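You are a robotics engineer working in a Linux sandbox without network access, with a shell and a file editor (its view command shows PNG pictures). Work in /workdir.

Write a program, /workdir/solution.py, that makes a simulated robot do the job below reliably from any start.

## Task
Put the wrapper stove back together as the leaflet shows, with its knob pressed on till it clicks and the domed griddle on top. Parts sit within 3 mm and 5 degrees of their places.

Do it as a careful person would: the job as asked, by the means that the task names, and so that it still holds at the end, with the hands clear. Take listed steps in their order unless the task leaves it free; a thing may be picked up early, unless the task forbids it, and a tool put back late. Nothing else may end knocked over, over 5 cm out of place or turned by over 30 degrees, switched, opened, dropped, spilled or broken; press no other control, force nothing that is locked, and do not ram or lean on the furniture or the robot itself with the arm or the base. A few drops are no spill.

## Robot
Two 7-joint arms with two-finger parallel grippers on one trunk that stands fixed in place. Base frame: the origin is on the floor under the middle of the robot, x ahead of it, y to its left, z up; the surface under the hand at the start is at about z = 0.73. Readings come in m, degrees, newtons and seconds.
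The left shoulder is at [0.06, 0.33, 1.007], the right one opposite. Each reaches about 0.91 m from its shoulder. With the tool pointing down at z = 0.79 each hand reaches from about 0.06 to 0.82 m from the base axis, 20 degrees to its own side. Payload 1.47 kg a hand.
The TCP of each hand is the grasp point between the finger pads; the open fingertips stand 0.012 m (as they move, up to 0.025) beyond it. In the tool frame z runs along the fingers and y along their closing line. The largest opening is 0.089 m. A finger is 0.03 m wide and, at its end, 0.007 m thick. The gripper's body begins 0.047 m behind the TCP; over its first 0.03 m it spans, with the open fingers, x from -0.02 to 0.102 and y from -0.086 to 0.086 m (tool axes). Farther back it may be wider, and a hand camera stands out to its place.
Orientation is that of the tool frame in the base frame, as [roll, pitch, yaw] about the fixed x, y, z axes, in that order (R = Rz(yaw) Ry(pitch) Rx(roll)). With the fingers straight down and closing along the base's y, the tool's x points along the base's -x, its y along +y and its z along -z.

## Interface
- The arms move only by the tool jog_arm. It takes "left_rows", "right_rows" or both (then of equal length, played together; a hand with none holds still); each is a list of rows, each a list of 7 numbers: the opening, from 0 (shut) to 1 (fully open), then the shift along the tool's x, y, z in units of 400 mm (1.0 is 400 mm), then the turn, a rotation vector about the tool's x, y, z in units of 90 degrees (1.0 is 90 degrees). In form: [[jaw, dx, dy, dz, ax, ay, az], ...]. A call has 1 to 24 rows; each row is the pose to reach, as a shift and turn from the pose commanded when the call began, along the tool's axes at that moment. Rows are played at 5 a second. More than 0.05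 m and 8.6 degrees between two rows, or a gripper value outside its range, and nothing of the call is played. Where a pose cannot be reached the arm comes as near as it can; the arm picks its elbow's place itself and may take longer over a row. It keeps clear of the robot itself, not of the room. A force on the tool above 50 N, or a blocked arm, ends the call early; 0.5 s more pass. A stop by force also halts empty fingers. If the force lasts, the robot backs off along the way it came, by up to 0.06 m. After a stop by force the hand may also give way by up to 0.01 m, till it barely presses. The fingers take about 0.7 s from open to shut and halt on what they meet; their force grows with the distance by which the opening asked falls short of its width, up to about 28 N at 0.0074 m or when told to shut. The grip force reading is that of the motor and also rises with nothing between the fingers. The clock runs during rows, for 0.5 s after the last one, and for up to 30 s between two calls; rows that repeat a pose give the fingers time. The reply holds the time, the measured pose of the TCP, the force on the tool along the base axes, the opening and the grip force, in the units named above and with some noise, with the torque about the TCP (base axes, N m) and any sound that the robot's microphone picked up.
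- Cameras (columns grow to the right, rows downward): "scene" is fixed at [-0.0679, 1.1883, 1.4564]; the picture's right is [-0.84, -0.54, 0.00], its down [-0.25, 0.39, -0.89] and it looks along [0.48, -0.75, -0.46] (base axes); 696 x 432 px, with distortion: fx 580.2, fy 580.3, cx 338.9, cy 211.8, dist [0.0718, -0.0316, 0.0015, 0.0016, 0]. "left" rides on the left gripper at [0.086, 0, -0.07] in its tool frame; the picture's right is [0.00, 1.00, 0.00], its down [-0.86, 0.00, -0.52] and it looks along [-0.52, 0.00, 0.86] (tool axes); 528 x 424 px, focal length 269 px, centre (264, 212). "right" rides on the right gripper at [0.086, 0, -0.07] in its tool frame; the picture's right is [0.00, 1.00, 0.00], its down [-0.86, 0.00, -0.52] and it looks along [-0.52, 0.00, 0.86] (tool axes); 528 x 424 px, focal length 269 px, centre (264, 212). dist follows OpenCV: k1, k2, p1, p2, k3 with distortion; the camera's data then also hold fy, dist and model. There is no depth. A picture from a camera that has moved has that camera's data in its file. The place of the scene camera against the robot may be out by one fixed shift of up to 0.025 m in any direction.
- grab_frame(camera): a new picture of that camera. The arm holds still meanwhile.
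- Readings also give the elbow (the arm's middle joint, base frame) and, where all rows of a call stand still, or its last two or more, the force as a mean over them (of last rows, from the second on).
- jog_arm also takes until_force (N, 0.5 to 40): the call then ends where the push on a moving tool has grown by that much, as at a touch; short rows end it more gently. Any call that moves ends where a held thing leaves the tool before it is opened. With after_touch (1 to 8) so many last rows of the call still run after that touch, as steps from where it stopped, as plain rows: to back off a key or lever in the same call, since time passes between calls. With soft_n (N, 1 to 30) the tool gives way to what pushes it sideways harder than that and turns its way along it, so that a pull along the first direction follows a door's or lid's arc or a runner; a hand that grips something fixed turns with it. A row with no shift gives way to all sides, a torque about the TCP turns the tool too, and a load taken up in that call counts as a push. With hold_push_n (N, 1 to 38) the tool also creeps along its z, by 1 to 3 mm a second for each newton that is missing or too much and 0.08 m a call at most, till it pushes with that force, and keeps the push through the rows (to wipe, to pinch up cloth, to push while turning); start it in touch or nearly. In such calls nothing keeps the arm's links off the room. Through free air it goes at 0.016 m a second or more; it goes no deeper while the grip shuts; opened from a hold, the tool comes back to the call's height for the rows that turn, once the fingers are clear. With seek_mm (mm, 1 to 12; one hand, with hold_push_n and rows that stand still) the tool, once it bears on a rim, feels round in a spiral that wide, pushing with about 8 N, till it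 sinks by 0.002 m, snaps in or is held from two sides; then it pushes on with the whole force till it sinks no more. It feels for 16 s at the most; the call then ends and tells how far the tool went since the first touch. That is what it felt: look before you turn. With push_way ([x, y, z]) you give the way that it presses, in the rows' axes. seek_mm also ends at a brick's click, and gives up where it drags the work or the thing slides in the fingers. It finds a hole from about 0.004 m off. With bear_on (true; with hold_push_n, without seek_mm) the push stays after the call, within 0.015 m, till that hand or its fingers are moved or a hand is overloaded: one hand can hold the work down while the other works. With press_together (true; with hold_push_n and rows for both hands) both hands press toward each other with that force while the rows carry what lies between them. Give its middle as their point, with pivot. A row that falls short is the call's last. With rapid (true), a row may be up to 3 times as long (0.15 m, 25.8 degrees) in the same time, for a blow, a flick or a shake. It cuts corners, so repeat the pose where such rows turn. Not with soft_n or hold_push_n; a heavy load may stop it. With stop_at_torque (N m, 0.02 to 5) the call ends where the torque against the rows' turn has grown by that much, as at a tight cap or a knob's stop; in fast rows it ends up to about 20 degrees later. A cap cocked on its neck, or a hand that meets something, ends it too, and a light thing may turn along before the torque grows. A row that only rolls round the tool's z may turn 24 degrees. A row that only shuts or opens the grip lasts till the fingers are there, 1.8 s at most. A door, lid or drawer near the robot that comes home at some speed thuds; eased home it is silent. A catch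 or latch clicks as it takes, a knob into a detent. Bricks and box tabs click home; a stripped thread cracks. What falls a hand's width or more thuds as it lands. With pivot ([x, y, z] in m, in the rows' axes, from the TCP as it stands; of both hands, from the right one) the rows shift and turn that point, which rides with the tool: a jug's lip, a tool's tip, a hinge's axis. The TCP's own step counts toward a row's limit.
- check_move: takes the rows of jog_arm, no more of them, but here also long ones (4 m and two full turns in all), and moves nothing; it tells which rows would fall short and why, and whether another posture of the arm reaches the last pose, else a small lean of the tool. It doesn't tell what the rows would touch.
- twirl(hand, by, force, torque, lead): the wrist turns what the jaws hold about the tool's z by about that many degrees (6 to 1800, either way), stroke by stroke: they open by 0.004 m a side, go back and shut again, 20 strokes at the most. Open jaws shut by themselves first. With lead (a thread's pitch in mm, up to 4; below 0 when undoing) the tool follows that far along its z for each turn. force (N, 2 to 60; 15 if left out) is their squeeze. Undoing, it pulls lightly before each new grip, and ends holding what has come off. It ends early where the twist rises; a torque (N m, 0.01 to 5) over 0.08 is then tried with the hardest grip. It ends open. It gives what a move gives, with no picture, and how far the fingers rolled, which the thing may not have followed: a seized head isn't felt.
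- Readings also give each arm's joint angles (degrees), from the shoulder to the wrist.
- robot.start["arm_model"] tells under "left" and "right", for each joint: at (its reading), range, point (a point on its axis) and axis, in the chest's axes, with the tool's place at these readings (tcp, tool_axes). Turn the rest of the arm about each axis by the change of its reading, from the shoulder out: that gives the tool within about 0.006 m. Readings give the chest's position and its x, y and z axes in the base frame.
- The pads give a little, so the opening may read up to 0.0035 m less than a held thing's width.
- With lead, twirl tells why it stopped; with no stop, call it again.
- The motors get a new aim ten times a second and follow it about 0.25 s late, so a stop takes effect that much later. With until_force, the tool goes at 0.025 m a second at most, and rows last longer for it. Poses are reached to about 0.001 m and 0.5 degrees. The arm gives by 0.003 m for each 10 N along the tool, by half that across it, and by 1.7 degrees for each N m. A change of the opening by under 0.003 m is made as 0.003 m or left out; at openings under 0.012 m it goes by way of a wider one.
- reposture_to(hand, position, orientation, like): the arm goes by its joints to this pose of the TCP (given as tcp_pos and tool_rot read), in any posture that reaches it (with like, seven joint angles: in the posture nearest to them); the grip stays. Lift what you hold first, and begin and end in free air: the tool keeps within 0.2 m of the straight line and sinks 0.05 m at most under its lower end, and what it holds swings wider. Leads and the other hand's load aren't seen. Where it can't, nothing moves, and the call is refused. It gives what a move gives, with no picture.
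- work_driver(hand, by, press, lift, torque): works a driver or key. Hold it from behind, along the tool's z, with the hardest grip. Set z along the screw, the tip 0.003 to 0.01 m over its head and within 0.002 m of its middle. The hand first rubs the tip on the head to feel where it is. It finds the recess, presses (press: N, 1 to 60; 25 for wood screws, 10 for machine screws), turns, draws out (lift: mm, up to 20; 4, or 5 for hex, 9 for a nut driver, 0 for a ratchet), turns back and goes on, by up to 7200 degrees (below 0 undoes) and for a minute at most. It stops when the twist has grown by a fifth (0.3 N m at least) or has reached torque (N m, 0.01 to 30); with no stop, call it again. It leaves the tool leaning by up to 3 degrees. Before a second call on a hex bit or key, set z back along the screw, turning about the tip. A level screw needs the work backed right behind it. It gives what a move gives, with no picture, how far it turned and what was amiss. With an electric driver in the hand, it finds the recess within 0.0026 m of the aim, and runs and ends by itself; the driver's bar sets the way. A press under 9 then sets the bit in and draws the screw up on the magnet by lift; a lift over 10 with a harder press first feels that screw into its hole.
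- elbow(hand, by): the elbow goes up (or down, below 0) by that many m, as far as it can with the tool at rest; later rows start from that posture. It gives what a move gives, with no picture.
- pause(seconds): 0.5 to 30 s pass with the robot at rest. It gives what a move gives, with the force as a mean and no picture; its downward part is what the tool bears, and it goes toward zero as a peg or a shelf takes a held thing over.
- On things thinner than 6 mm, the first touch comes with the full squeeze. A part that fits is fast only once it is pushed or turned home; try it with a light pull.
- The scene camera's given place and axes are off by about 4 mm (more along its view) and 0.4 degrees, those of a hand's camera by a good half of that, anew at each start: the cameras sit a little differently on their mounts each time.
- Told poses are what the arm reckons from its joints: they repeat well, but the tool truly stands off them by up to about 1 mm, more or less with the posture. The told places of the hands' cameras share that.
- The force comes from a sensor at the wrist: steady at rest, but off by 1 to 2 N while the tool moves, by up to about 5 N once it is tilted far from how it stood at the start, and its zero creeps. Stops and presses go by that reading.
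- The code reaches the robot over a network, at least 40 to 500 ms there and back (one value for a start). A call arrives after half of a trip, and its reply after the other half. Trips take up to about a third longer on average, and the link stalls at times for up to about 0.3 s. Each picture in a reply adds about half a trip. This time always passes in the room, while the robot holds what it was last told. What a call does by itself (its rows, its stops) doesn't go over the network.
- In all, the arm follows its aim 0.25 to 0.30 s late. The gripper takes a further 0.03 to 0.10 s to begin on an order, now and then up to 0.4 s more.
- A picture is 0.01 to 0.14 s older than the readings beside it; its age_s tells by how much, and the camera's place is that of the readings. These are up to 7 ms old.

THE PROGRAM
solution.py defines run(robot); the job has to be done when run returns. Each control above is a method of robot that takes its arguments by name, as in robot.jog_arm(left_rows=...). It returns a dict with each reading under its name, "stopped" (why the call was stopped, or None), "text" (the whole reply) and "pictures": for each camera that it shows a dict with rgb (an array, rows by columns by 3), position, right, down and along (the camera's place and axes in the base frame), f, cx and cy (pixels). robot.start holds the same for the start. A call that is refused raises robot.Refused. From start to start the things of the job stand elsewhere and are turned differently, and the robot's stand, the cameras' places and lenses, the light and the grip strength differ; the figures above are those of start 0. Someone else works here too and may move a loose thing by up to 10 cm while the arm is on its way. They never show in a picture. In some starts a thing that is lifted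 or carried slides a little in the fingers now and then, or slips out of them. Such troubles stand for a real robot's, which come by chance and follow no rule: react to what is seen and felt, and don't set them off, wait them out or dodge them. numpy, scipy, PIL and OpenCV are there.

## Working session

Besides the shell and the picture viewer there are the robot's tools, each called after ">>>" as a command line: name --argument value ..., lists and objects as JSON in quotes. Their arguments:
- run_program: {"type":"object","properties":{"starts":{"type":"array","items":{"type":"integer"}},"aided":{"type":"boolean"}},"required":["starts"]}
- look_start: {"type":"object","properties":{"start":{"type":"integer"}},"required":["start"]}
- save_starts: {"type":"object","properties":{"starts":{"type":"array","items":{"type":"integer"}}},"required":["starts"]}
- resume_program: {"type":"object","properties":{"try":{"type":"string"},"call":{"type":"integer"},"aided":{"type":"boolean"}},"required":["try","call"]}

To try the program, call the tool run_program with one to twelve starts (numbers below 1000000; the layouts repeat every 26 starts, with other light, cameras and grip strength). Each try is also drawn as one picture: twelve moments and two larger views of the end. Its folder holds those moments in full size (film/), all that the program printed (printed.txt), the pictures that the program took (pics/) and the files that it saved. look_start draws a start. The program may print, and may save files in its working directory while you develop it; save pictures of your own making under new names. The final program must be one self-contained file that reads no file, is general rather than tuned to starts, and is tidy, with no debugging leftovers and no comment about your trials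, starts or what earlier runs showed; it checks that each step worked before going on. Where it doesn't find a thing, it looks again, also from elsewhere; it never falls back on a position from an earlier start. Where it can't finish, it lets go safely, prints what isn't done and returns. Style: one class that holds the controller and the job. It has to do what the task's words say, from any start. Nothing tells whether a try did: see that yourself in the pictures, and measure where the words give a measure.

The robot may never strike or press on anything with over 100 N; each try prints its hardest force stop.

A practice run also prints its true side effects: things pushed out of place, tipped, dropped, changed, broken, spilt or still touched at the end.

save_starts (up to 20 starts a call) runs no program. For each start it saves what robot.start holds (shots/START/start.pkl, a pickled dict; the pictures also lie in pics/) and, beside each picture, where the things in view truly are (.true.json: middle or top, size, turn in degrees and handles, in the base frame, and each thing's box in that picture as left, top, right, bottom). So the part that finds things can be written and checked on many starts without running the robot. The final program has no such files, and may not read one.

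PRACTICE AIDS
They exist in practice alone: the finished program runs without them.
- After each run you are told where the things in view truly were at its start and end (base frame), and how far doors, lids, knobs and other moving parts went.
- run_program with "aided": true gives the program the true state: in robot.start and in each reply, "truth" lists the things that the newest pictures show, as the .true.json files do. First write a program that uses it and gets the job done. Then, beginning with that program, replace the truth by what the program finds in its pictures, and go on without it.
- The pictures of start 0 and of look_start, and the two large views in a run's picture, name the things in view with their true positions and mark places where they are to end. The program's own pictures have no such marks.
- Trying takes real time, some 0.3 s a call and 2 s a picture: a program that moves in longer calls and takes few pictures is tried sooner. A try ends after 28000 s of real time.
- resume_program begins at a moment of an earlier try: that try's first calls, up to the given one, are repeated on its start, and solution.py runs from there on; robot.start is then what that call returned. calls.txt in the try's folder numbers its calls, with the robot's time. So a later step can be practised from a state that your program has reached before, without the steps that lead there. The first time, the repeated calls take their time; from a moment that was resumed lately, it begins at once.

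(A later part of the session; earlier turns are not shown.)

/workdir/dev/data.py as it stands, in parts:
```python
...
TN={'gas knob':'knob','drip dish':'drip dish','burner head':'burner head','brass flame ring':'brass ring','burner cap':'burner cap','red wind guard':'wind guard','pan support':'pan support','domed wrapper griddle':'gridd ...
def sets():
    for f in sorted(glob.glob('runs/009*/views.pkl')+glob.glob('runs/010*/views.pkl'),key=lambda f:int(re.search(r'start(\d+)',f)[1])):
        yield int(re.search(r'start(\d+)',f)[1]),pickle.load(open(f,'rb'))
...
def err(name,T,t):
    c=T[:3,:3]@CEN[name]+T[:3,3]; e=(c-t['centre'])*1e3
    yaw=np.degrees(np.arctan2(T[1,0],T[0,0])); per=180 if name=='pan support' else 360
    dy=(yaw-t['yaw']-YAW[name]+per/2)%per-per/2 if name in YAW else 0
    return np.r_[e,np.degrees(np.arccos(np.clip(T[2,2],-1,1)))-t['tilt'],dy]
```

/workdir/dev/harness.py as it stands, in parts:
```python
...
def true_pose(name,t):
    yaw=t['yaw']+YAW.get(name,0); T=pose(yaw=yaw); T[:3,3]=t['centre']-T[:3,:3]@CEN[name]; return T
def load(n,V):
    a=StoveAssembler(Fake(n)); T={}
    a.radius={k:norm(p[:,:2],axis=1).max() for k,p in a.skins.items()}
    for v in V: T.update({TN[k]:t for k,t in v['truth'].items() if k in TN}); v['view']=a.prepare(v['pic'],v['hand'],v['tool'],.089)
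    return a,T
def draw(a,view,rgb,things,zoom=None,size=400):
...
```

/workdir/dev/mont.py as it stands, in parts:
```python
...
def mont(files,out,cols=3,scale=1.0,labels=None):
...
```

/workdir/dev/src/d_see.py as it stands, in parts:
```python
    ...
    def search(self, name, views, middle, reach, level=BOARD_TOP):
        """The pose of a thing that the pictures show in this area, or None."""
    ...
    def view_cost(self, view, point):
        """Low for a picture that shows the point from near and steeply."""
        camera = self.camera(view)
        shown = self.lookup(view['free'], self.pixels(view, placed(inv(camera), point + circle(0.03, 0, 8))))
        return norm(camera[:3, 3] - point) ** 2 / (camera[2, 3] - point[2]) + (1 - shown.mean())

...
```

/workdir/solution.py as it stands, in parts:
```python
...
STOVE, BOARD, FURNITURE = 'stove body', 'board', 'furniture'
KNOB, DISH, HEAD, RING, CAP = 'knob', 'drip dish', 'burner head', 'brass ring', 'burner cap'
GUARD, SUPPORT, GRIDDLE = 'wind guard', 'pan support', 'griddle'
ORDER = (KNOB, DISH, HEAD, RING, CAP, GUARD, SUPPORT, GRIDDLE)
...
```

```bash
cd /workdir && cat dev/harness.py dev/data.py dev/x6.py dev/t5.py dev/bundle.py dev/t4.py dev/mont.py
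```

```text
exec(open('dev/data.py').read())
import os,time
SRC=''.join(open(f).read() for f in sorted(glob.glob('dev/src/*.py')))
exec(SRC)
GAMMA=float(os.environ.get('GAMMA',globals().get('GAMMA',1)))
class Fake:
    def __init__(s,n): s.start=pickle.load(open(f'shots/{n}/start.pkl','rb'))
def true_pose(name,t):
    yaw=t['yaw']+YAW.get(name,0); T=pose(yaw=yaw); T[:3,3]=t['centre']-T[:3,:3]@CEN[name]; return T
def load(n,V):
    a=StoveAssembler(Fake(n)); T={}
    a.radius={k:norm(p[:,:2],axis=1).max() for k,p in a.skins.items()}
    for v in V: T.update({TN[k]:t for k,t in v['truth'].items() if k in TN}); v['view']=a.prepare(v['pic'],v['hand'],v['tool'],.089)
    return a,T
def draw(a,view,rgb,things,zoom=None,size=400):
    im=rgb[:,:,::-1].copy(); im[~view['free']]=im[~view['free']]//2+[60,0,0]
    U=[a.project(view,T,*a.visible_edges(n,T,view))[0] for n,T in things]; u=np.vstack(U)
    if zoom and len(u)>3:
        lo=u.min(0)-10;hi=u.max(0)+10;k=size/(hi-lo).max()
        im=cv2.warpAffine(im,np.array([[k,0,-lo[0]*k],[0,k,-lo[1]*k]]),(size,size),flags=cv2.INTER_CUBIC); u=(u-lo)*k
    for q in u: cv2.circle(im,tuple(int(x) for x in np.round(q)),1 if zoom else 0,(0,255,0),-1)
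    return im
import pickle,glob,re,numpy as np,cv2,sys
sys.path.insert(0,'dev'); from mont import mont
np.set_printoptions(precision=2,suppress=True,linewidth=200)
TN={'gas knob':'knob','drip dish':'drip dish','burner head':'burner head','brass flame ring':'brass ring','burner cap':'burner cap','red wind guard':'wind guard','pan support':'pan support','domed wrapper griddle':'griddle','stove body':'stove body','white prep board':'board'}
def sets():
    for f in sorted(glob.glob('runs/009*/views.pkl')+glob.glob('runs/010*/views.pkl'),key=lambda f:int(re.search(r'start(\d+)',f)[1])):
        yield int(re.search(r'start(\d+)',f)[1]),pickle.load(open(f,'rb'))
def rad(a): a=np.radians(a); return np.array([np.cos(a),np.sin(a),0])
CEN={'knob':(0,0,.010),'drip dish':(0,0,.008),'burner head':(-.0075,0,.023),'brass ring':(0,0,.0055),'burner cap':(0,0,.008),'wind guard':(0,0,.018),'pan support':(0,0,.039),'griddle':(.0525,0,.014),'stove body':(-.010,0,.05),'board':(0,0,.004)}
YAW={'burner head':90,'stove body':90,'board':90,'pan support':0,'griddle':0}
def err(name,T,t):
    c=T[:3,:3]@CEN[name]+T[:3,3]; e=(c-t['centre'])*1e3
    yaw=np.degrees(np.arctan2(T[1,0],T[0,0])); per=180 if name=='pan support' else 360
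    dy=(yaw-t['yaw']-YAW[name]+per/2)%per-per/2 if name in YAW else 0
    return np.r_[e,np.degrees(np.arccos(np.clip(T[2,2],-1,1)))-t['tilt'],dy]
import pickle
def run(robot):
    s = StoveAssembler(robot); out = []
    T0 = {t['name']: t for t in robot.start['truth']}
    def shot(h, tag):
        r = robot.grab_frame(camera=h); T0.update({t['name']: t for t in r['truth']})
        out.append(dict(tag=tag, hand=h, pic=r['pictures'][h], truth={t['name']: t for t in r['truth']}, tool=s.tool(h), mount=s.mount[h], q=s.state[h + '_joint angles']))
    def look(h, target, d, yaw, tag):
        c, T = s.viewpoint(h, np.array(target), d, yaw)
        if not np.isfinite(c): print('no view', tag); return
        s.travel(h, T); shot(h, tag)
    s.reposture('left', s.rest_pose('left'))
    s.reposture('right', pose(0.50, -0.10, 1.12) @ tool_down(0)); shot('right', 'A')
    c = T0['stove body']['centre']; S = pose(c[0] - 0.01, c[1], BOARD_TOP); s.where[STOVE] = s.where[FURNITURE] = S
    s.skins['x'] = skin([block(-300, 250, 0, 85, 1200)], 0.02); s.where['x'] = S
    rng = np.random.default_rng(int(c[0] * 1000))
    for h, k, names in (('right', -1, ['gas knob', 'burner head', 'brass flame ring', 'burner cap', 'domed wrapper griddle']), ('left', 1, ['drip dish', 'red wind guard', 'pan support'])):
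        look(h, S[:3, 3] + [0, 0, 0.066], 0.28, 30 * k, 'S1')
        look(h, S[:3, 3] + [-0.05, 0.33 * k, 0], 0.42, 70 * k, 'W1')
        look(h, S[:3, 3] + [-0.04, 0.22 * k, 0], 0.42, -90 * k, 'W2')
        look(h, S[:3, 3] + [0, 0, 0.066], 0.28, -75 * k, 'S2')
        for n in names:
            if n in T0: look(h, np.array(T0[n]['centre']) + [*rng.normal(0, 0.015, 2), 0], 0.28 if n in names[-1:] else 0.2, rng.uniform(-180, 180), n)
        s.park(h)
    pickle.dump(out, open('views.pkl', 'wb'))
exec(open('dev/harness.py').read())
SC={}
for n,V in sets():
    a,T=load(n,V); t0=time.time(); L=[]; a.log=lambda *x:L.append(x)
    S=a.search(STOVE,[V[0]['view']],(.63,-.05),(.2,.3))
    print('==',n,None if S is None else err(STOVE,S,T[STOVE]),[(round(l[2],2),round(l[3],2)) for l in L],round(time.time()-t0,1)); L.clear()
    if S is None: continue
    a.where[STOVE]=pose(*S[:2,3],BOARD_TOP,heading(S))
    for h in HANDS:
        a.calibrate(h,[v['view'] for v in V if v['hand']==h and v['tag'] in('A','S1','S2','W2')])
        print('  ',h,L[0][1],L[0][2],'rms',L[0][3].std().round(2),'fing',L[0][3][:6],'stove',err(STOVE,a.where[STOVE],T[STOVE])); L.clear()
    W=[v['view'] for v in V if v['tag'] in('A','S1','S2','W1','W2')]; t0=time.time(); out=[]
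    for nm in (GRIDDLE,SUPPORT,GUARD,DISH,RING,HEAD,KNOB,CAP):
        P=a.search(nm,W,a.where[STOVE][:2,3],(.28,.62)); 
        for l in L:
            e=err(nm,l[1],T[nm]); SC.setdefault((nm,norm(e[:3])<12),[]).append(l[2:])
        L.clear()
        if P is None: out.append(f'{nm} NONE'); continue
        a.where[nm]=P; e=err(nm,P,T[nm]); SC.setdefault((nm,'err'),[]).append(e)
        if norm(e[:3])>5 or abs(e[3])>8 or abs(e[4])>5: out.append(f'{nm} {e}')
    print('  ',round(time.time()-t0,1),out)
for k in sorted(SC,key=str):
    e=np.array(SC[k]); print(k,len(e),*( ['min',e.min(0),'med',np.median(e,0),'max',e.max(0)] if k[1]!='err' else ['mean',e.mean(0),'sd',e.std(0)]))
exec(open('dev/harness.py').read())
def bundle(name,f,d,items,free,sd,rounds=5,dsd=2.0,scales=(2,1.4,1,1,1,1,1)):
    "items: [a, pose, views]; shared dims d"
    d0=dict(d); priors=[it[1].copy() for it in items]
    for r in range(rounds):
        H=np.eye(len(free))/dsd**2; g=np.array([d0[k]-d[k] for k in free])/dsd**2; res=[]
        for it,P0 in zip(items,priors):
            a,T,views=it; MODELS[name]=f(d)
            T,_=a.refine(name,T,views,sd,P0,scales=(4,3,2) if r==0 else (scales[r],)); it[1]=T
            A=[];B=[];O=[];W=[]
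            for v in views:
                eye=(inv(T)@a.camera(v))[:3,3]; P,Tn=edges(f(d),eye); ok=a.in_sight(name,T,v,P)
                if ok.sum()<4: continue
                m,o,w=a.edge_offsets(name,T,v,scales[r]); uv,n=a.project(v,T,P[ok],Tn[ok]); J=[]
                for k in free:
                    for h in(1e-3,-1e-3):
                        Q,_=edges(f({**d,k:d[k]+h}),eye)
                        if len(Q)==len(P): J.append(dot(a.project(v,T,Q[ok],Tn[ok])[0]-uv,n)/h); break
                    else: J.append(0*o)
                A.append(m);B.append(np.array(J).T);O.append(o);W.append(w/(1+(o/(.5*scales[r]))**2))
            if not A: continue
            A,B,O,W=map(np.concatenate,(A,B,O,W)); res.append(np.median(abs(O[W>0])))
            Hi=inv((A.T*W)@A+np.diag(sd**-2)); C=(A.T*W)@B; ga=(A.T*W)@O-untwist(inv(P0)@T)/sd**2
            H+=(B.T*W)@B-C.T@Hi@C; g+=(B.T*W)@O-C.T@Hi@ga
        for k,x in zip(free,np.linalg.solve(H,g)*1.3): d[k]+=x
        print(r,round(np.mean(res),3),' '.join(f'{k}={d[k]:.2f}' for k in free)) if r in(0,rounds-2,rounds-1) else 0
    MODELS[name]=f(d); return d
exec(open('dev/bundle.py').read())
def fing(d): return [s for k in(-1,1) for s in(block(-d['a1'],d['a1'],d['z0'],d['t1'],d['y1']-d['y0'],k*(d['y0']+d['y1'])/2),block(-d['a2'],d['a2'],d['z2'],d['t2'],d['y2']-d['y1'],k*(d['y1']+d['y2'])/2))]
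items=[];ims=[]
for n,V in sets():
    a,T=load(n,V)
    for h in HANDS:
        a.mount[h][:3,3]=.0858,0,-.07
        R=np.array([v['pic']['rgb'] for v in V if v['hand']==h and v['tag'] in('A','S1','S2','W1','W2')]).max(0)
        v=a.prepare({**V[0]['pic'],'rgb':R},h,np.eye(4),.089); v['free'][:]=False; v['free'][5:385]=True; v['rgb']=R
        items.append([a,np.eye(4),[v]])
d=bundle(FINGERS,fing,dict(a1=14.5,z0=-24,t1=11,y0=44.5,y1=46.5,a2=15,z2=-2,t2=12,y2=50.5),items,'a1 t1 y1 a2 t2 y2 y0'.split(),spread(1.5,1.5,.25,.25),7)
E=np.array([untwist(it[1]) for it in items])*1e3; print(E.mean(0),E.std(0))
mont([draw(a,v[0],v[0]['rgb'],[(FINGERS,T)],1,780)[:330] for a,T,v in items[:6]],'pics/m.png',2,1)
import sys,cv2,numpy as np
def mont(files,out,cols=3,scale=1.0,labels=None):
    ims=[cv2.imread(f) if isinstance(f,str) else f for f in files]
    h=max(i.shape[0] for i in ims); w=max(i.shape[1] for i in ims)
    rows=(len(ims)+cols-1)//cols
    M=np.zeros((rows*h,cols*w,3),np.uint8)
    for k,i in enumerate(ims):
        r,c=divmod(k,cols); M[r*h:r*h+i.shape[0],c*w:c*w+i.shape[1]]=i
        lab=labels[k] if labels else (files[k][-22:] if isinstance(files[k],str) else '')
        cv2.putText(M,lab,(c*w+4,r*h+14),cv2.FONT_HERSHEY_SIMPLEX,0.45,(0,255,0),1,cv2.LINE_AA)
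    if scale!=1: M=cv2.resize(M,None,fx=scale,fy=scale,interpolation=cv2.INTER_AREA if scale<1 else cv2.INTER_CUBIC)
    cv2.imwrite(out,M)
if __name__=='__main__':
    mont(sys.argv[4:],sys.argv[1],int(sys.argv[2]),float(sys.argv[3]))
```

View /workdir/start0/pics/000_scene.png

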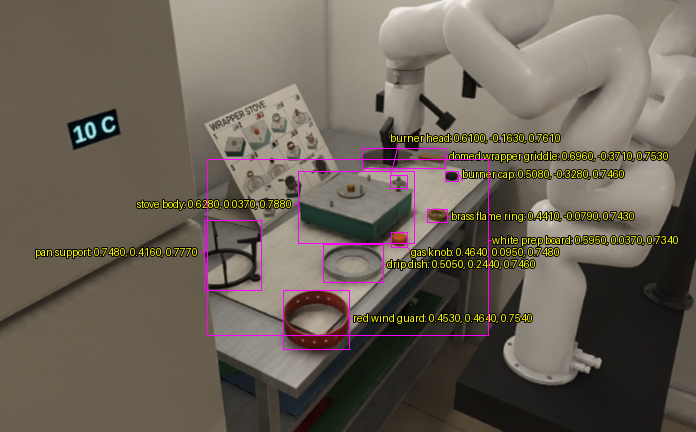

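```bash
cd /workdir && cat dev/base.py dev/x5.py dev/tab.py; ls runs | tail -50; ls runs/$(ls runs | tail -1); python3 -c "
import json,glob
f=glob.glob('shots/0/pics/*scene*.true.json')[0]
for t in json.load(open(f)): print(t)
"
```

```text
import numpy as np, cv2, pickle
from scipy.spatial.transform import Rotation as Rot

CAM_AT = np.array([0.086, 0.0, -0.07])
def down(yaw=0.0, pitch=0.0, roll=0.0):
    """fingers down; yaw 0: camera on the robot's side. pitch>0 leans the fingers away from the camera side"""
    R0 = np.diag([-1.0, 1.0, -1.0])
    return Rot.from_euler('z', yaw, degrees=True).as_matrix() @ Rot.from_euler('y', -pitch, degrees=True).as_matrix() @ Rot.from_euler('x', roll, degrees=True).as_matrix() @ R0

class B:
    def __init__(s, robot):
        s.r = robot; s.last = robot.start; s.cmd = {}; s.jaw = {}; s.n = 0
        for h in ('left', 'right'):
            s.cmd[h] = s.pose(h); s.jaw[h] = min(1.0, s.last[h + '_grip_width'] / 0.089)
    def pose(s, h):
        return np.array(s.last[h + '_tcp_pos'], float), Rot.from_euler('xyz', s.last[h + '_tool_rot'], degrees=True).as_matrix()
    def truth(s):
        return {t['name']: t for t in s.last.get('truth', [])}
    def rows(s, h, p, R, jaw, step=0.04, ang=7.5):
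        p0, R0 = s.cmd[h]
        d = R0.T @ (np.asarray(p) - p0); w = Rot.from_matrix(R0.T @ R).as_rotvec()
        n = int(max(1, np.ceil(np.linalg.norm(d) / step), np.ceil(np.degrees(np.linalg.norm(w)) / ang)))
        return n, d, w
    def go(s, h, p, R=None, jaw=None, step=0.04, ang=7.5, hold=0, **kw):
        if R is None: R = s.cmd[h][1]
        if jaw is None: jaw = s.jaw[h]
        p = np.asarray(p, float)
        while True:
            n, d, w = s.rows(h, p, R, jaw, step, ang)
            m = min(n, 24 - hold)
            rows = [[jaw, *(d * k / n / 0.4), *(w * k / n / (np.pi / 2))] for k in range(1, m + 1)]
            if m == n: rows += [rows[-1]] * hold
            rows = [[float(v) for v in r] for r in rows]
            p0, R0 = s.cmd[h]
            s.last = s.r.jog_arm(**{h + '_rows': rows}, **kw)
            s.jaw[h] = jaw
            s.cmd[h] = (p0 + R0 @ d * m / n, R0 @ Rot.from_rotvec(w * m / n).as_matrix())
            pm, Rm = s.pose(h)
            if s.last['stopped'] or np.linalg.norm(pm - s.cmd[h][0]) > 0.01:
                print('STOP', h, s.last['stopped'], pm, s.cmd[h][0]); s.cmd[h] = (pm, Rm); return s.last
            if m == n: return s.last
    def shot(s, cam, name):
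        r = s.r.grab_frame(camera=cam); s.last = {**s.last, **r}
        pic = r['pictures'][cam]
        pickle.dump({'pic': pic, 'rd': {k: v for k, v in r.items() if k != 'pictures'}}, open(f'v_{name}.pkl', 'wb'))
        cv2.imwrite(f'v_{name}.png', pic['rgb'][:, :, ::-1])
        return pic
    def view(s, h, target, dist, yaw=0.0, pitch=0.0, up=0.0):
        """camera looks at target; up: degrees the target lies above the picture's middle"""
        R = down(yaw, pitch)
        a = np.radians(31.2 - up)
        along = R @ np.array([-np.sin(a), 0, np.cos(a)])
        return np.asarray(target) - along * dist - R @ CAM_AT, R

SH = {'left': np.array([0.06, 0.33, 1.007]), 'right': np.array([0.06, -0.33, 1.007])}
LU, AU = np.hypot(0.0525, 0.293), np.arctan2(0.0525, 0.293)
LF, AF = np.hypot(0.0775, 0.3425), np.arctan2(0.0775, 0.3425)
def unit(v): return v / np.linalg.norm(v)
def ik(h, p, R):
    z = R[:, 2]; d = p - 0.2468 * z - SH[h]
    u = unit(d - (d @ z) * z)
    for _ in range(8):
        w = d - 0.076 * u
        az = np.arctan2(w[1], w[0]); L = np.linalg.norm(w); Lc = min(L, LU + LF - 1e-6)
        down_ = np.arccos(w[2] / L)
        a = np.arccos((LU**2 + Lc**2 - LF**2) / (2 * LU * Lc)); b = np.arccos((LF**2 + Lc**2 - LU**2) / (2 * LF * Lc))
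        q2 = down_ - a - AU; fo = down_ + b + AF
        f = np.array([np.sin(fo) * np.cos(az), np.sin(fo) * np.sin(az), np.cos(fo)])
        u = unit(f - (f @ z) * z)
    n = np.array([-np.sin(az), np.cos(az), 0]); a6 = unit(np.cross(f, z))
    q5 = np.arctan2(np.cross(n, a6) @ f, n @ a6); q7 = np.arctan2(np.cross(u, R[:, 0]) @ z, u @ R[:, 0])
    s = -1 if h == 'left' else 1
    return np.degrees([s * az, q2, 0, fo - q2, s * q5, np.arccos(f @ z), s * q7]), LU + LF - L

def hop(s, h, p, R):
    p = np.asarray(p, float)
    q, slack = ik(h, p, R)
    if slack < 0.005 or abs(q[6]) > 174:
        print('UNREACH', h, p.round(3), slack, q.round()); return None
    try:
        s.last = s.r.reposture_to(hand=h, position=[float(v) for v in p], orientation=[float(v) for v in Rot.from_matrix(R).as_euler('xyz', degrees=True)], like=[float(v) for v in q])
    except s.r.Refused as e:
        print('REFUSED', e); return None
    s.cmd[h] = (p, R)
    if s.last['stopped']: print('STOP', s.last['stopped']); s.cmd[h] = s.pose(h)
    return s.last
B.hop = hop
def note(s, h, tag=''):
    pm, Rm = s.pose(h); q, sl = ik(h, pm, Rm)
    print(tag, 't', s.last['t'], 'err', ((pm - s.cmd[h][0]) * 1e3).round(1), np.degrees(Rot.from_matrix(Rm @ s.cmd[h][1].T).as_rotvec()).round(2), 'q', s.last[h + '_joint angles'], 'ik', q.round(), round(sl, 3), 'F', s.last[h + '_contact_force'])
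B.note = note
def tip(w): return 0.012 + np.sqrt(0.055**2 - (0.035465 - (0.089 - w) / 2)**2) - 0.042039
def rad(a): a = np.radians(a); return np.array([np.cos(a), np.sin(a), 0])
def run(robot):
    b = B(robot); T0 = b.truth(); cnt=[0]
    def short(h):
        t = b.last['text'].split('\n')
        return (b.last[h + '_tcp_pos'], b.last[h + '_contact_force'], b.last[h + '_moment'], b.last[h + '_grip_width'], b.last[h + '_grip_force'], (b.last['stopped'] or '')[:60], [l for l in t if l.startswith('heard')])
    def tr(h, n, tag):
        b.shot(h, f'{cnt[0]}_{tag}'); t = b.truth().get(n); print('   truth', n, t and (t['centre'], t['yaw'], t['tilt'], t['foot_top_z'])); return t
    def test(h, name, off, r, ang, z, yawoff, w, w0, pitch=0, lift=0.07, shake=True):
        cnt[0]+=1; print('=== test', cnt[0], name, r, ang, z, yawoff, w, pitch)
        t = T0[name]
        for k in range(2):
            a = t['yaw']; c = np.array([*t['centre'][:2], 0.738]) - off * rad(a)
            yaw = (a + ang + yawoff + 180) % 360 - 180
            R = down(yaw, pitch); p = c + r * rad(a + ang) + [0, 0, z] - R[:, 2] * tip(w)
            if k == 0:
                b.hop(h, p + [0, 0, 0.14], R); b.go(h, p + [0, 0, 0.08], R, jaw=w0/0.089, hold=2); t = tr(h, name, 'pre')
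        b.go(h, p + [0, 0, 0.08], R, hold=1)
        b.go(h, p, step=0.01, hold=2, until_force=8); print(' down', short(h))
        b.go(h, p, jaw=0, hold=4); print(' shut', short(h))
        b.go(h, p + [0, 0, lift], step=0.005, hold=5); print(' up', short(h)); tr(h, name, 'up')
        if shake:
            for s in (1, -1, 0):
                b.go(h, p + [0.0, 0.04 * s, lift + 0.04 * abs(s)], step=0.04, hold=3)
            print(' shaken', short(h)); tr(h, name, 'shaken')
        b.last = robot.pause(seconds=10); print(' waited', short(h)); tr(h, name, 'waited')
        b.go(h, p + [0, 0, 0.001], step=0.005, hold=3); print(' back', short(h))
        b.go(h, b.cmd[h][0], jaw=w0/0.089, hold=4)
        b.go(h, p + [0, 0, 0.12], step=0.02, hold=2); T0[name] = tr(h, name, 'done')
    b.hop('left', [0.33, 0.42, 1.0], down(60))
    G='domed wrapper griddle'; S='pan support'
    test('right', G, 0.0525, 0.150, 0, 0.0175, 90, 0.080, 0.089)
    test('right', G, 0.0525, 0.125, 0, 0.004, 0, 0.022, 0.04, pitch=-30, lift=0.05)
    b.hop('right', [0.33, -0.36, 1.0], down(-60))
    test('left', S, 0, 0.0678, 225, 0.055, -90, 0.0535, 0.070)
    test('left', S, 0, 0.0745, 180+22, 0.001, -90, 0.009, 0.024, lift=0.04)
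    test('left', S, 0, 0.045, 225, 0.05, 180, 0.006, 0.024)
import json,glob,pickle
import numpy as np
T={}
for s in range(40):
    th={}
    for c in ('scene','left','right'):
        for t in json.load(open(f'shots/{s}/pics/000_{c}.true.json'))['things']: th[t['name']]=t
    T[s]=th
names=sorted({n for s in T for n in T[s]})
print(names)
for n in names:
    print('==',n)
    for s in range(28):
        if n in T[s]:
            t=T[s][n]; print(s,t['centre'],t['size'],t['yaw'],t['tilt'],t['foot_top_z'],{k:v for k,v in t.items() if k not in('name','centre','size','yaw','tilt','foot_top_z','box')} or '')
002_start1
004_start0
005_start3
006_start17
007_start6
008_start6
009_start23
009_start5
010_start0
010_start1
010_start10
010_start11
010_start13
010_start14
010_start19
010_start2
010_start21
010_start22
010_start25
010_start8
calls.txt
film
film.png
pics
printed.txt
solution.py
views.pkl
time_s
things
```

```bash
cd /workdir && cat > dev/lay.py <<'E'
exec(open('dev/harness.py').read())
import json
def layout(s):
    th={}
    for c in ('scene','left','right'):
        for t in json.load(open(f'shots/{s}/pics/000_{c}.true.json'))['things']: th[t['name']]=t
    return {TN[k]:t for k,t in th.items() if k in TN}
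if __name__=='__main__':
    for s in range(26):
        L=layout(s); print(s,' '.join(f"{n.split()[-1][:4]}({L[n]['centre'][0]:.2f},{L[n]['centre'][1]:.2f}"+(f",y{L[n]['yaw']:.0f}" if n in (HEAD,SUPPORT,GRIDDLE) else '')+(f",t{L[n]['tilt']:.0f}" if L[n]['tilt']>1 else '')+')' if n in L else n[:4]+'-' for n in (STOVE,)+ORDER))
E
python3 dev/lay.py; cat runs/010_start0/printed.txt | head; python3 - <<'E'
import pickle,sys
sys.path.insert(0,'/workdir/dev')
from mont import mont
V=pickle.load(open('/workdir/runs/010_start0/views.pkl','rb'))
mont([v['pic']['rgb'][:,:,::-1].copy() for v in V if v['tag'] in('A','S1','W1','burner head','pan support')][:6],'/workdir/pics/m.png',3,1)
E
```

```text
0 body(0.63,0.04) knob(0.46,0.10) dish(0.51,0.24) head(0.61,-0.16,y111) ring(0.44,-0.08) cap(0.51,-0.33) guar(0.45,0.46,t5) supp(0.75,0.42,y-174) grid(0.70,-0.37,y-173,t4)
1 body(0.68,-0.11) knob(0.47,-0.24,t22) dish(0.56,0.09) head(0.60,-0.33,y-64) ring(0.50,-0.15) cap(0.48,-0.42) guar(0.55,0.29) supp(0.78,0.24,y-169) grid(0.68,-0.55,y-113)
2 body(0.58,-0.06) knob(0.39,-0.18) dish(0.46,0.14) head(0.37,-0.10,y-67) ring(0.56,-0.25) cap(0.42,-0.27) guar(0.42,0.39,t5) supp(0.67,0.28,y-170) grid(0.61,-0.45,y-9)
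3 body(0.63,0.04) knob(0.43,-0.03) dish(0.51,0.24) head(0.73,-0.17,y179) ring(0.61,-0.15) cap(0.42,-0.14,t20) guar(0.50,0.41) supp(0.68,0.37,y-90) grid(0.69,-0.35,y14)
4 body(0.63,-0.11) knob(0.47,-0.30) dish(0.49,0.11) head(0.70,-0.30,y-90) ring(0.60,-0.27) cap(0.62,-0.36) guar(0.48,0.35,t5) supp(0.66,0.32,y-93) grid(0.62,-0.52,y-164)
5 body(0.58,-0.16) knob(0.39,-0.22) dish(0.57,0.03) head(0.64,-0.40,y-179) ring(0.56,-0.39) cap(0.38,-0.35) guar(0.45,0.27) supp(0.67,0.24,y-83,t6) grid(0.58,-0.58,y-14)
6 body(0.58,-0.01) knob(0.39,-0.05) dish(0.46,0.19) head(0.63,-0.21,y142) ring(0.38,-0.19) cap(0.56,-0.18) guar(0.44,0.41) supp(0.69,0.39,y-6,t5) grid(0.57,-0.36,y180)
7 body(0.63,-0.11) knob(0.63,-0.32) dish(0.51,0.09) head(0.70,-0.30,y174) ring(0.42,-0.12,t16) cap(0.44,-0.37) guar(0.47,0.26) supp(0.74,0.27,y39) grid(0.69,-0.52,y-41)
8 body(0.63,-0.01) knob(0.43,-0.04) dish(0.48,0.19) head(0.73,-0.22,y6) ring(0.42,-0.18,t15) cap(0.42,-0.11,t24) guar(0.48,0.36) supp(0.71,0.34,y-121) grid(0.74,-0.46,y-38,t5)
9 body(0.68,-0.11) knob(0.54,-0.48) dish(0.56,0.09) head(0.75,-0.30,y-90) ring(0.65,-0.27) cap(0.48,-0.23) guar(0.51,0.32,t6) supp(0.80,0.24,y-117) grid(0.68,-0.49,y82)
10 body(0.63,-0.11) knob(0.43,-0.38) dish(0.51,0.09) head(0.71,-0.28,y-142) ring(0.43,-0.24) cap(0.53,-0.26) guar(0.47,0.28) supp(0.73,0.27,y84) grid(0.66,-0.52,y94)
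11 body(0.68,-0.01) knob(0.51,-0.07) dish(0.56,0.19) head(0.78,-0.19,y-2) ring(0.52,-0.18) cap(0.57,-0.37) guar(0.54,0.37) supp(0.78,0.40,y173,t5) grid(0.74,-0.33,y-1)
12 body(0.63,-0.11) knob(0.45,-0.24) dish(0.51,0.09) head(0.70,-0.30,y-90) ring(0.61,-0.27) cap(0.43,-0.39) guar(0.50,0.26) supp(0.71,0.26,y-108) grid(0.67,-0.55,y-150,t5)
13 body(0.63,-0.16) knob(0.44,-0.34) dish(0.51,0.04) head(0.46,-0.51,y104) ring(0.60,-0.34) cap(0.44,-0.06) guar(0.45,0.19) supp(0.66,0.26,y30) grid(0.75,-0.56,y41,t4)
14 stov- knob(0.49,-0.29) dish(0.56,0.09) head(0.52,-0.40,y91) ring(0.47,-0.18,t17) cap(0.51,-0.10) guar(0.59,0.32) supp(0.77,0.27,y88) grid(0.76,-0.53,y-52)
15 body(0.68,-0.01) knob(0.51,-0.14) dish(0.57,0.20) head(0.75,-0.20,y-90) ring(0.68,-0.16) cap(0.48,-0.04) guar(0.51,0.38) supp(0.74,0.40,y14) grid(0.61,-0.40,y128)
16 body(0.58,-0.11) knob(0.38,-0.13) dish(0.46,0.09) head(0.40,-0.22,y-88) ring(0.67,-0.42) cap(0.45,-0.28) guar(0.44,0.29) supp(0.68,0.30,y26,t4) grid(0.48,-0.51,y-70)
17 body(0.58,-0.01) knob(0.37,-0.34,t21) dish(0.42,0.25) head(0.40,-0.14,y-169) ring(0.55,-0.24) cap(0.66,-0.24) guar(0.46,0.41) supp(0.63,0.24,y-92) grid(0.58,-0.46,y-69)
18 body(0.63,-0.06) knob(0.44,-0.21) dish(0.51,0.14) head(0.72,-0.23,y-52) ring(0.62,-0.29) cap(0.42,-0.10,t20) guar(0.46,0.32) supp(0.77,0.27,y92,t6) grid(0.64,-0.50,y-105)
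19 body(0.68,-0.11) knob(0.49,-0.44) dish(0.56,0.09) head(0.54,-0.30,y34) ring(0.72,-0.29) cap(0.50,-0.02) guar(0.53,0.27) supp(0.78,0.28,y-24,t6) grid(0.67,-0.46,y180)
20 body(0.68,-0.06) knob(0.49,-0.22) dish(0.53,0.17) head(0.78,-0.25,y-114) ring(0.68,-0.23) cap(0.47,-0.33,t25) guar(0.58,0.38) supp(0.80,0.30,y-65) grid(0.67,-0.40,y-2)
21 body(0.58,-0.16) knob(0.41,-0.46) dish(0.46,0.04) head(0.60,-0.34,y49) ring(0.38,-0.34) cap(0.39,-0.18) guar(0.41,0.27,t6) supp(0.70,0.20,y69) grid(0.61,-0.56,y62)
22 body(0.68,-0.11) knob(0.50,-0.25) dish(0.56,0.09) head(0.75,-0.30,y-90) ring(0.50,-0.10) cap(0.52,-0.33) guar(0.54,0.25) supp(0.81,0.28,y-12,t4) grid(0.74,-0.55,y-57)
23 body(0.63,-0.06) knob(0.47,-0.18) dish(0.51,0.14) head(0.72,-0.24,y-150) ring(0.43,-0.06) cap(0.59,-0.24) guar(0.50,0.35) supp(0.75,0.33,y107,t5) grid(0.69,-0.46,y91,t4)
24 body(0.63,-0.06) knob(0.43,-0.15) dish(0.51,0.14) head(0.46,-0.27,y79) ring(0.65,-0.28) cap(0.54,-0.30) guar(0.50,0.31) supp(0.75,0.28,y-9) grid(0.60,-0.49,y-158)
25 body(0.63,-0.01) knob(0.44,-0.25) dish(0.48,0.19) head(0.70,-0.20,y-90) ring(0.60,-0.19) cap(0.49,-0.18) guar(0.46,0.38) supp(0.71,0.38,y61) grid(0.68,-0.42,y-54)
```

View /workdir/pics/m.png

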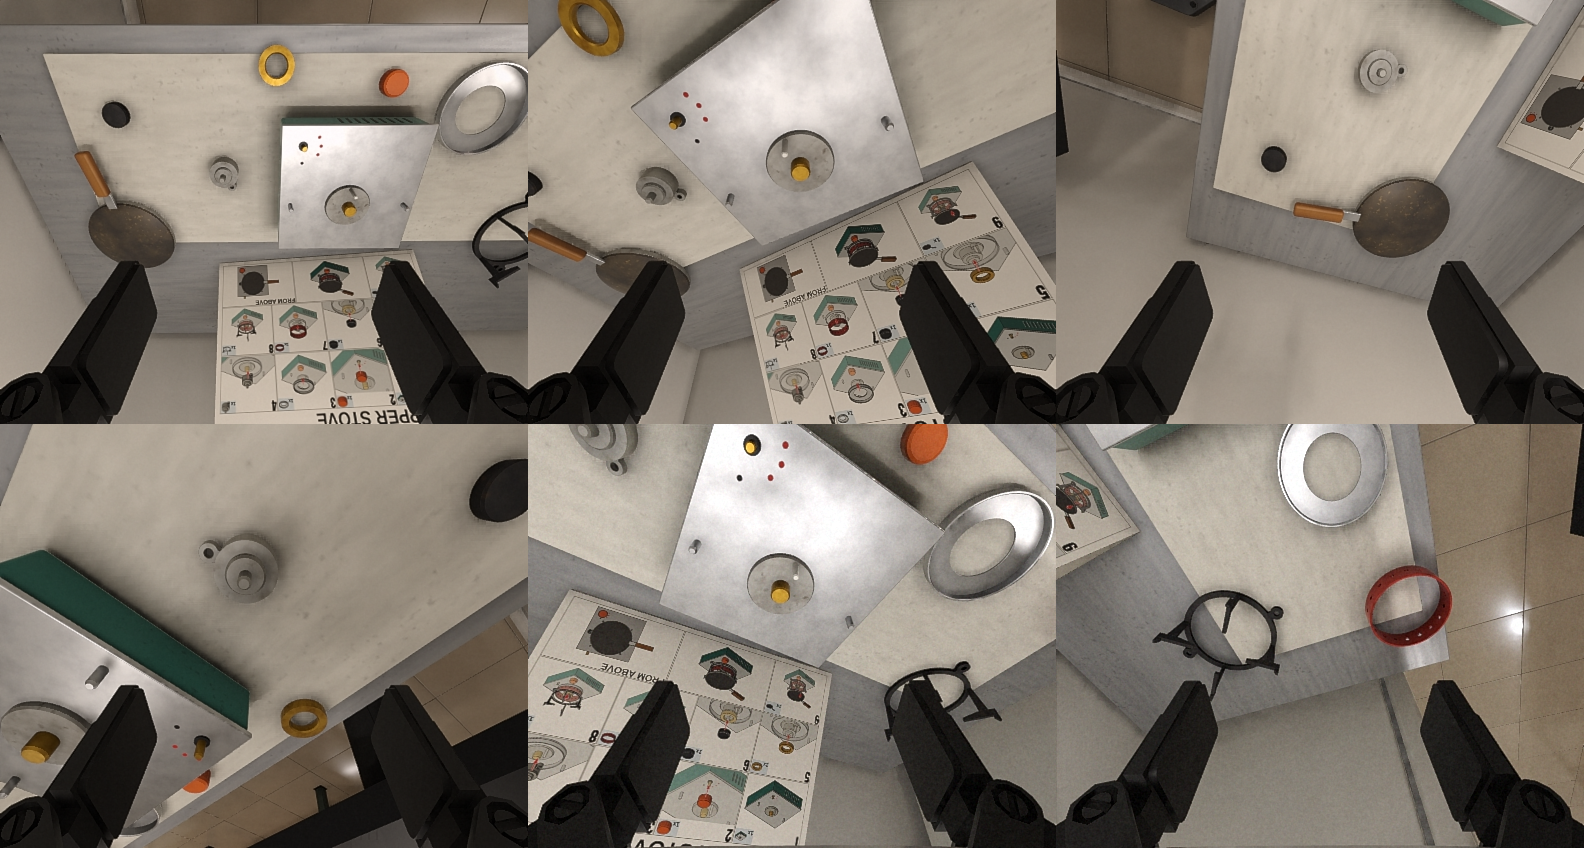

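```bash
cd /workdir && cat > dev/t6.py <<'E'
exec(open('dev/harness.py').read())
import cProfile,pstats
ims=[];lab=[]
pr=cProfile.Profile()
for n,V in list(sets())[:7]:
    a,T=load(n,V); L=[]; a.log=lambda *x:L.append(x)
    for k in T: a.where[k]=true_pose(k,T[k])
    S=a.where[STOVE]
    W=[v['view'] for v in V if v['tag'] in('A','S1','S2','W1','W2')]
    for nm in (CAP,DISH,GRIDDLE):
        keep=a.where.pop(nm); pr.enable()
        P=a.search(nm,W,S[:2,3],(.28,.62)); pr.disable()
        for l in L:
            e=err(nm,l[1],T[nm])
            if norm(e[:3])>12 and l[2]>.5:
                v=min(W,key=lambda v:a.view_cost(v,l[1][:3,3])); ims.append(draw(a,v,v['rgb'].astype(np.uint8),[(nm,l[1])],1,260)); lab.append(f'{n} {nm[-4:]} {l[2]:.2f} {l[3]:.2f} d{norm(e[:3]):.0f}')
        L.clear(); a.where[nm]=keep
mont(ims,'pics/m.png',6,1,lab)
pstats.Stats(pr).sort_stats('cumtime').print_stats(14)
E
python3 dev/t6.py | cut -c1-150 | tail -22
```

```text
         30817452 function calls (30543429 primitive calls) in 96.811 seconds

   Ordered by: cumulative time
   List reduced from 193 to 14 due to restriction <14>

   ncalls  tottime  percall  cumtime  percall filename:lineno(function)
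       21    0.020    0.001   96.810    4.610 <string>:633(search)
       63    0.012    0.000   69.256    1.099 <string>:622(settle)
     6993    0.298    0.000   60.770    0.009 <string>:503(visible_edges)
     1638    0.077    0.000   47.691    0.029 <string>:513(edge_score)
384777/111321    0.105    0.000   44.918    0.000 {built-in method builtins.max}
     1512    0.005    0.000   44.884    0.030 <string>:626(<lambda>)
     7182    1.071    0.000   43.556    0.006 <string>:493(in_sight)
    23064   12.882    0.001   38.788    0.002 <string>:167(hidden)
       21    1.436    0.068   26.199    1.248 <string>:586(spot)
       63    0.017    0.000   24.290    0.386 <string>:564(best_fit)
     6993    3.028    0.000   17.788    0.003 <string>:134(edges)
      126    0.221    0.002   17.740    0.141 <string>:551(refine)
     2520    0.014    0.000   16.600    0.007 <string>:555(<genexpr>)
     1890    0.650    0.000   16.586    0.009 <string>:531(edge_offsets)
```

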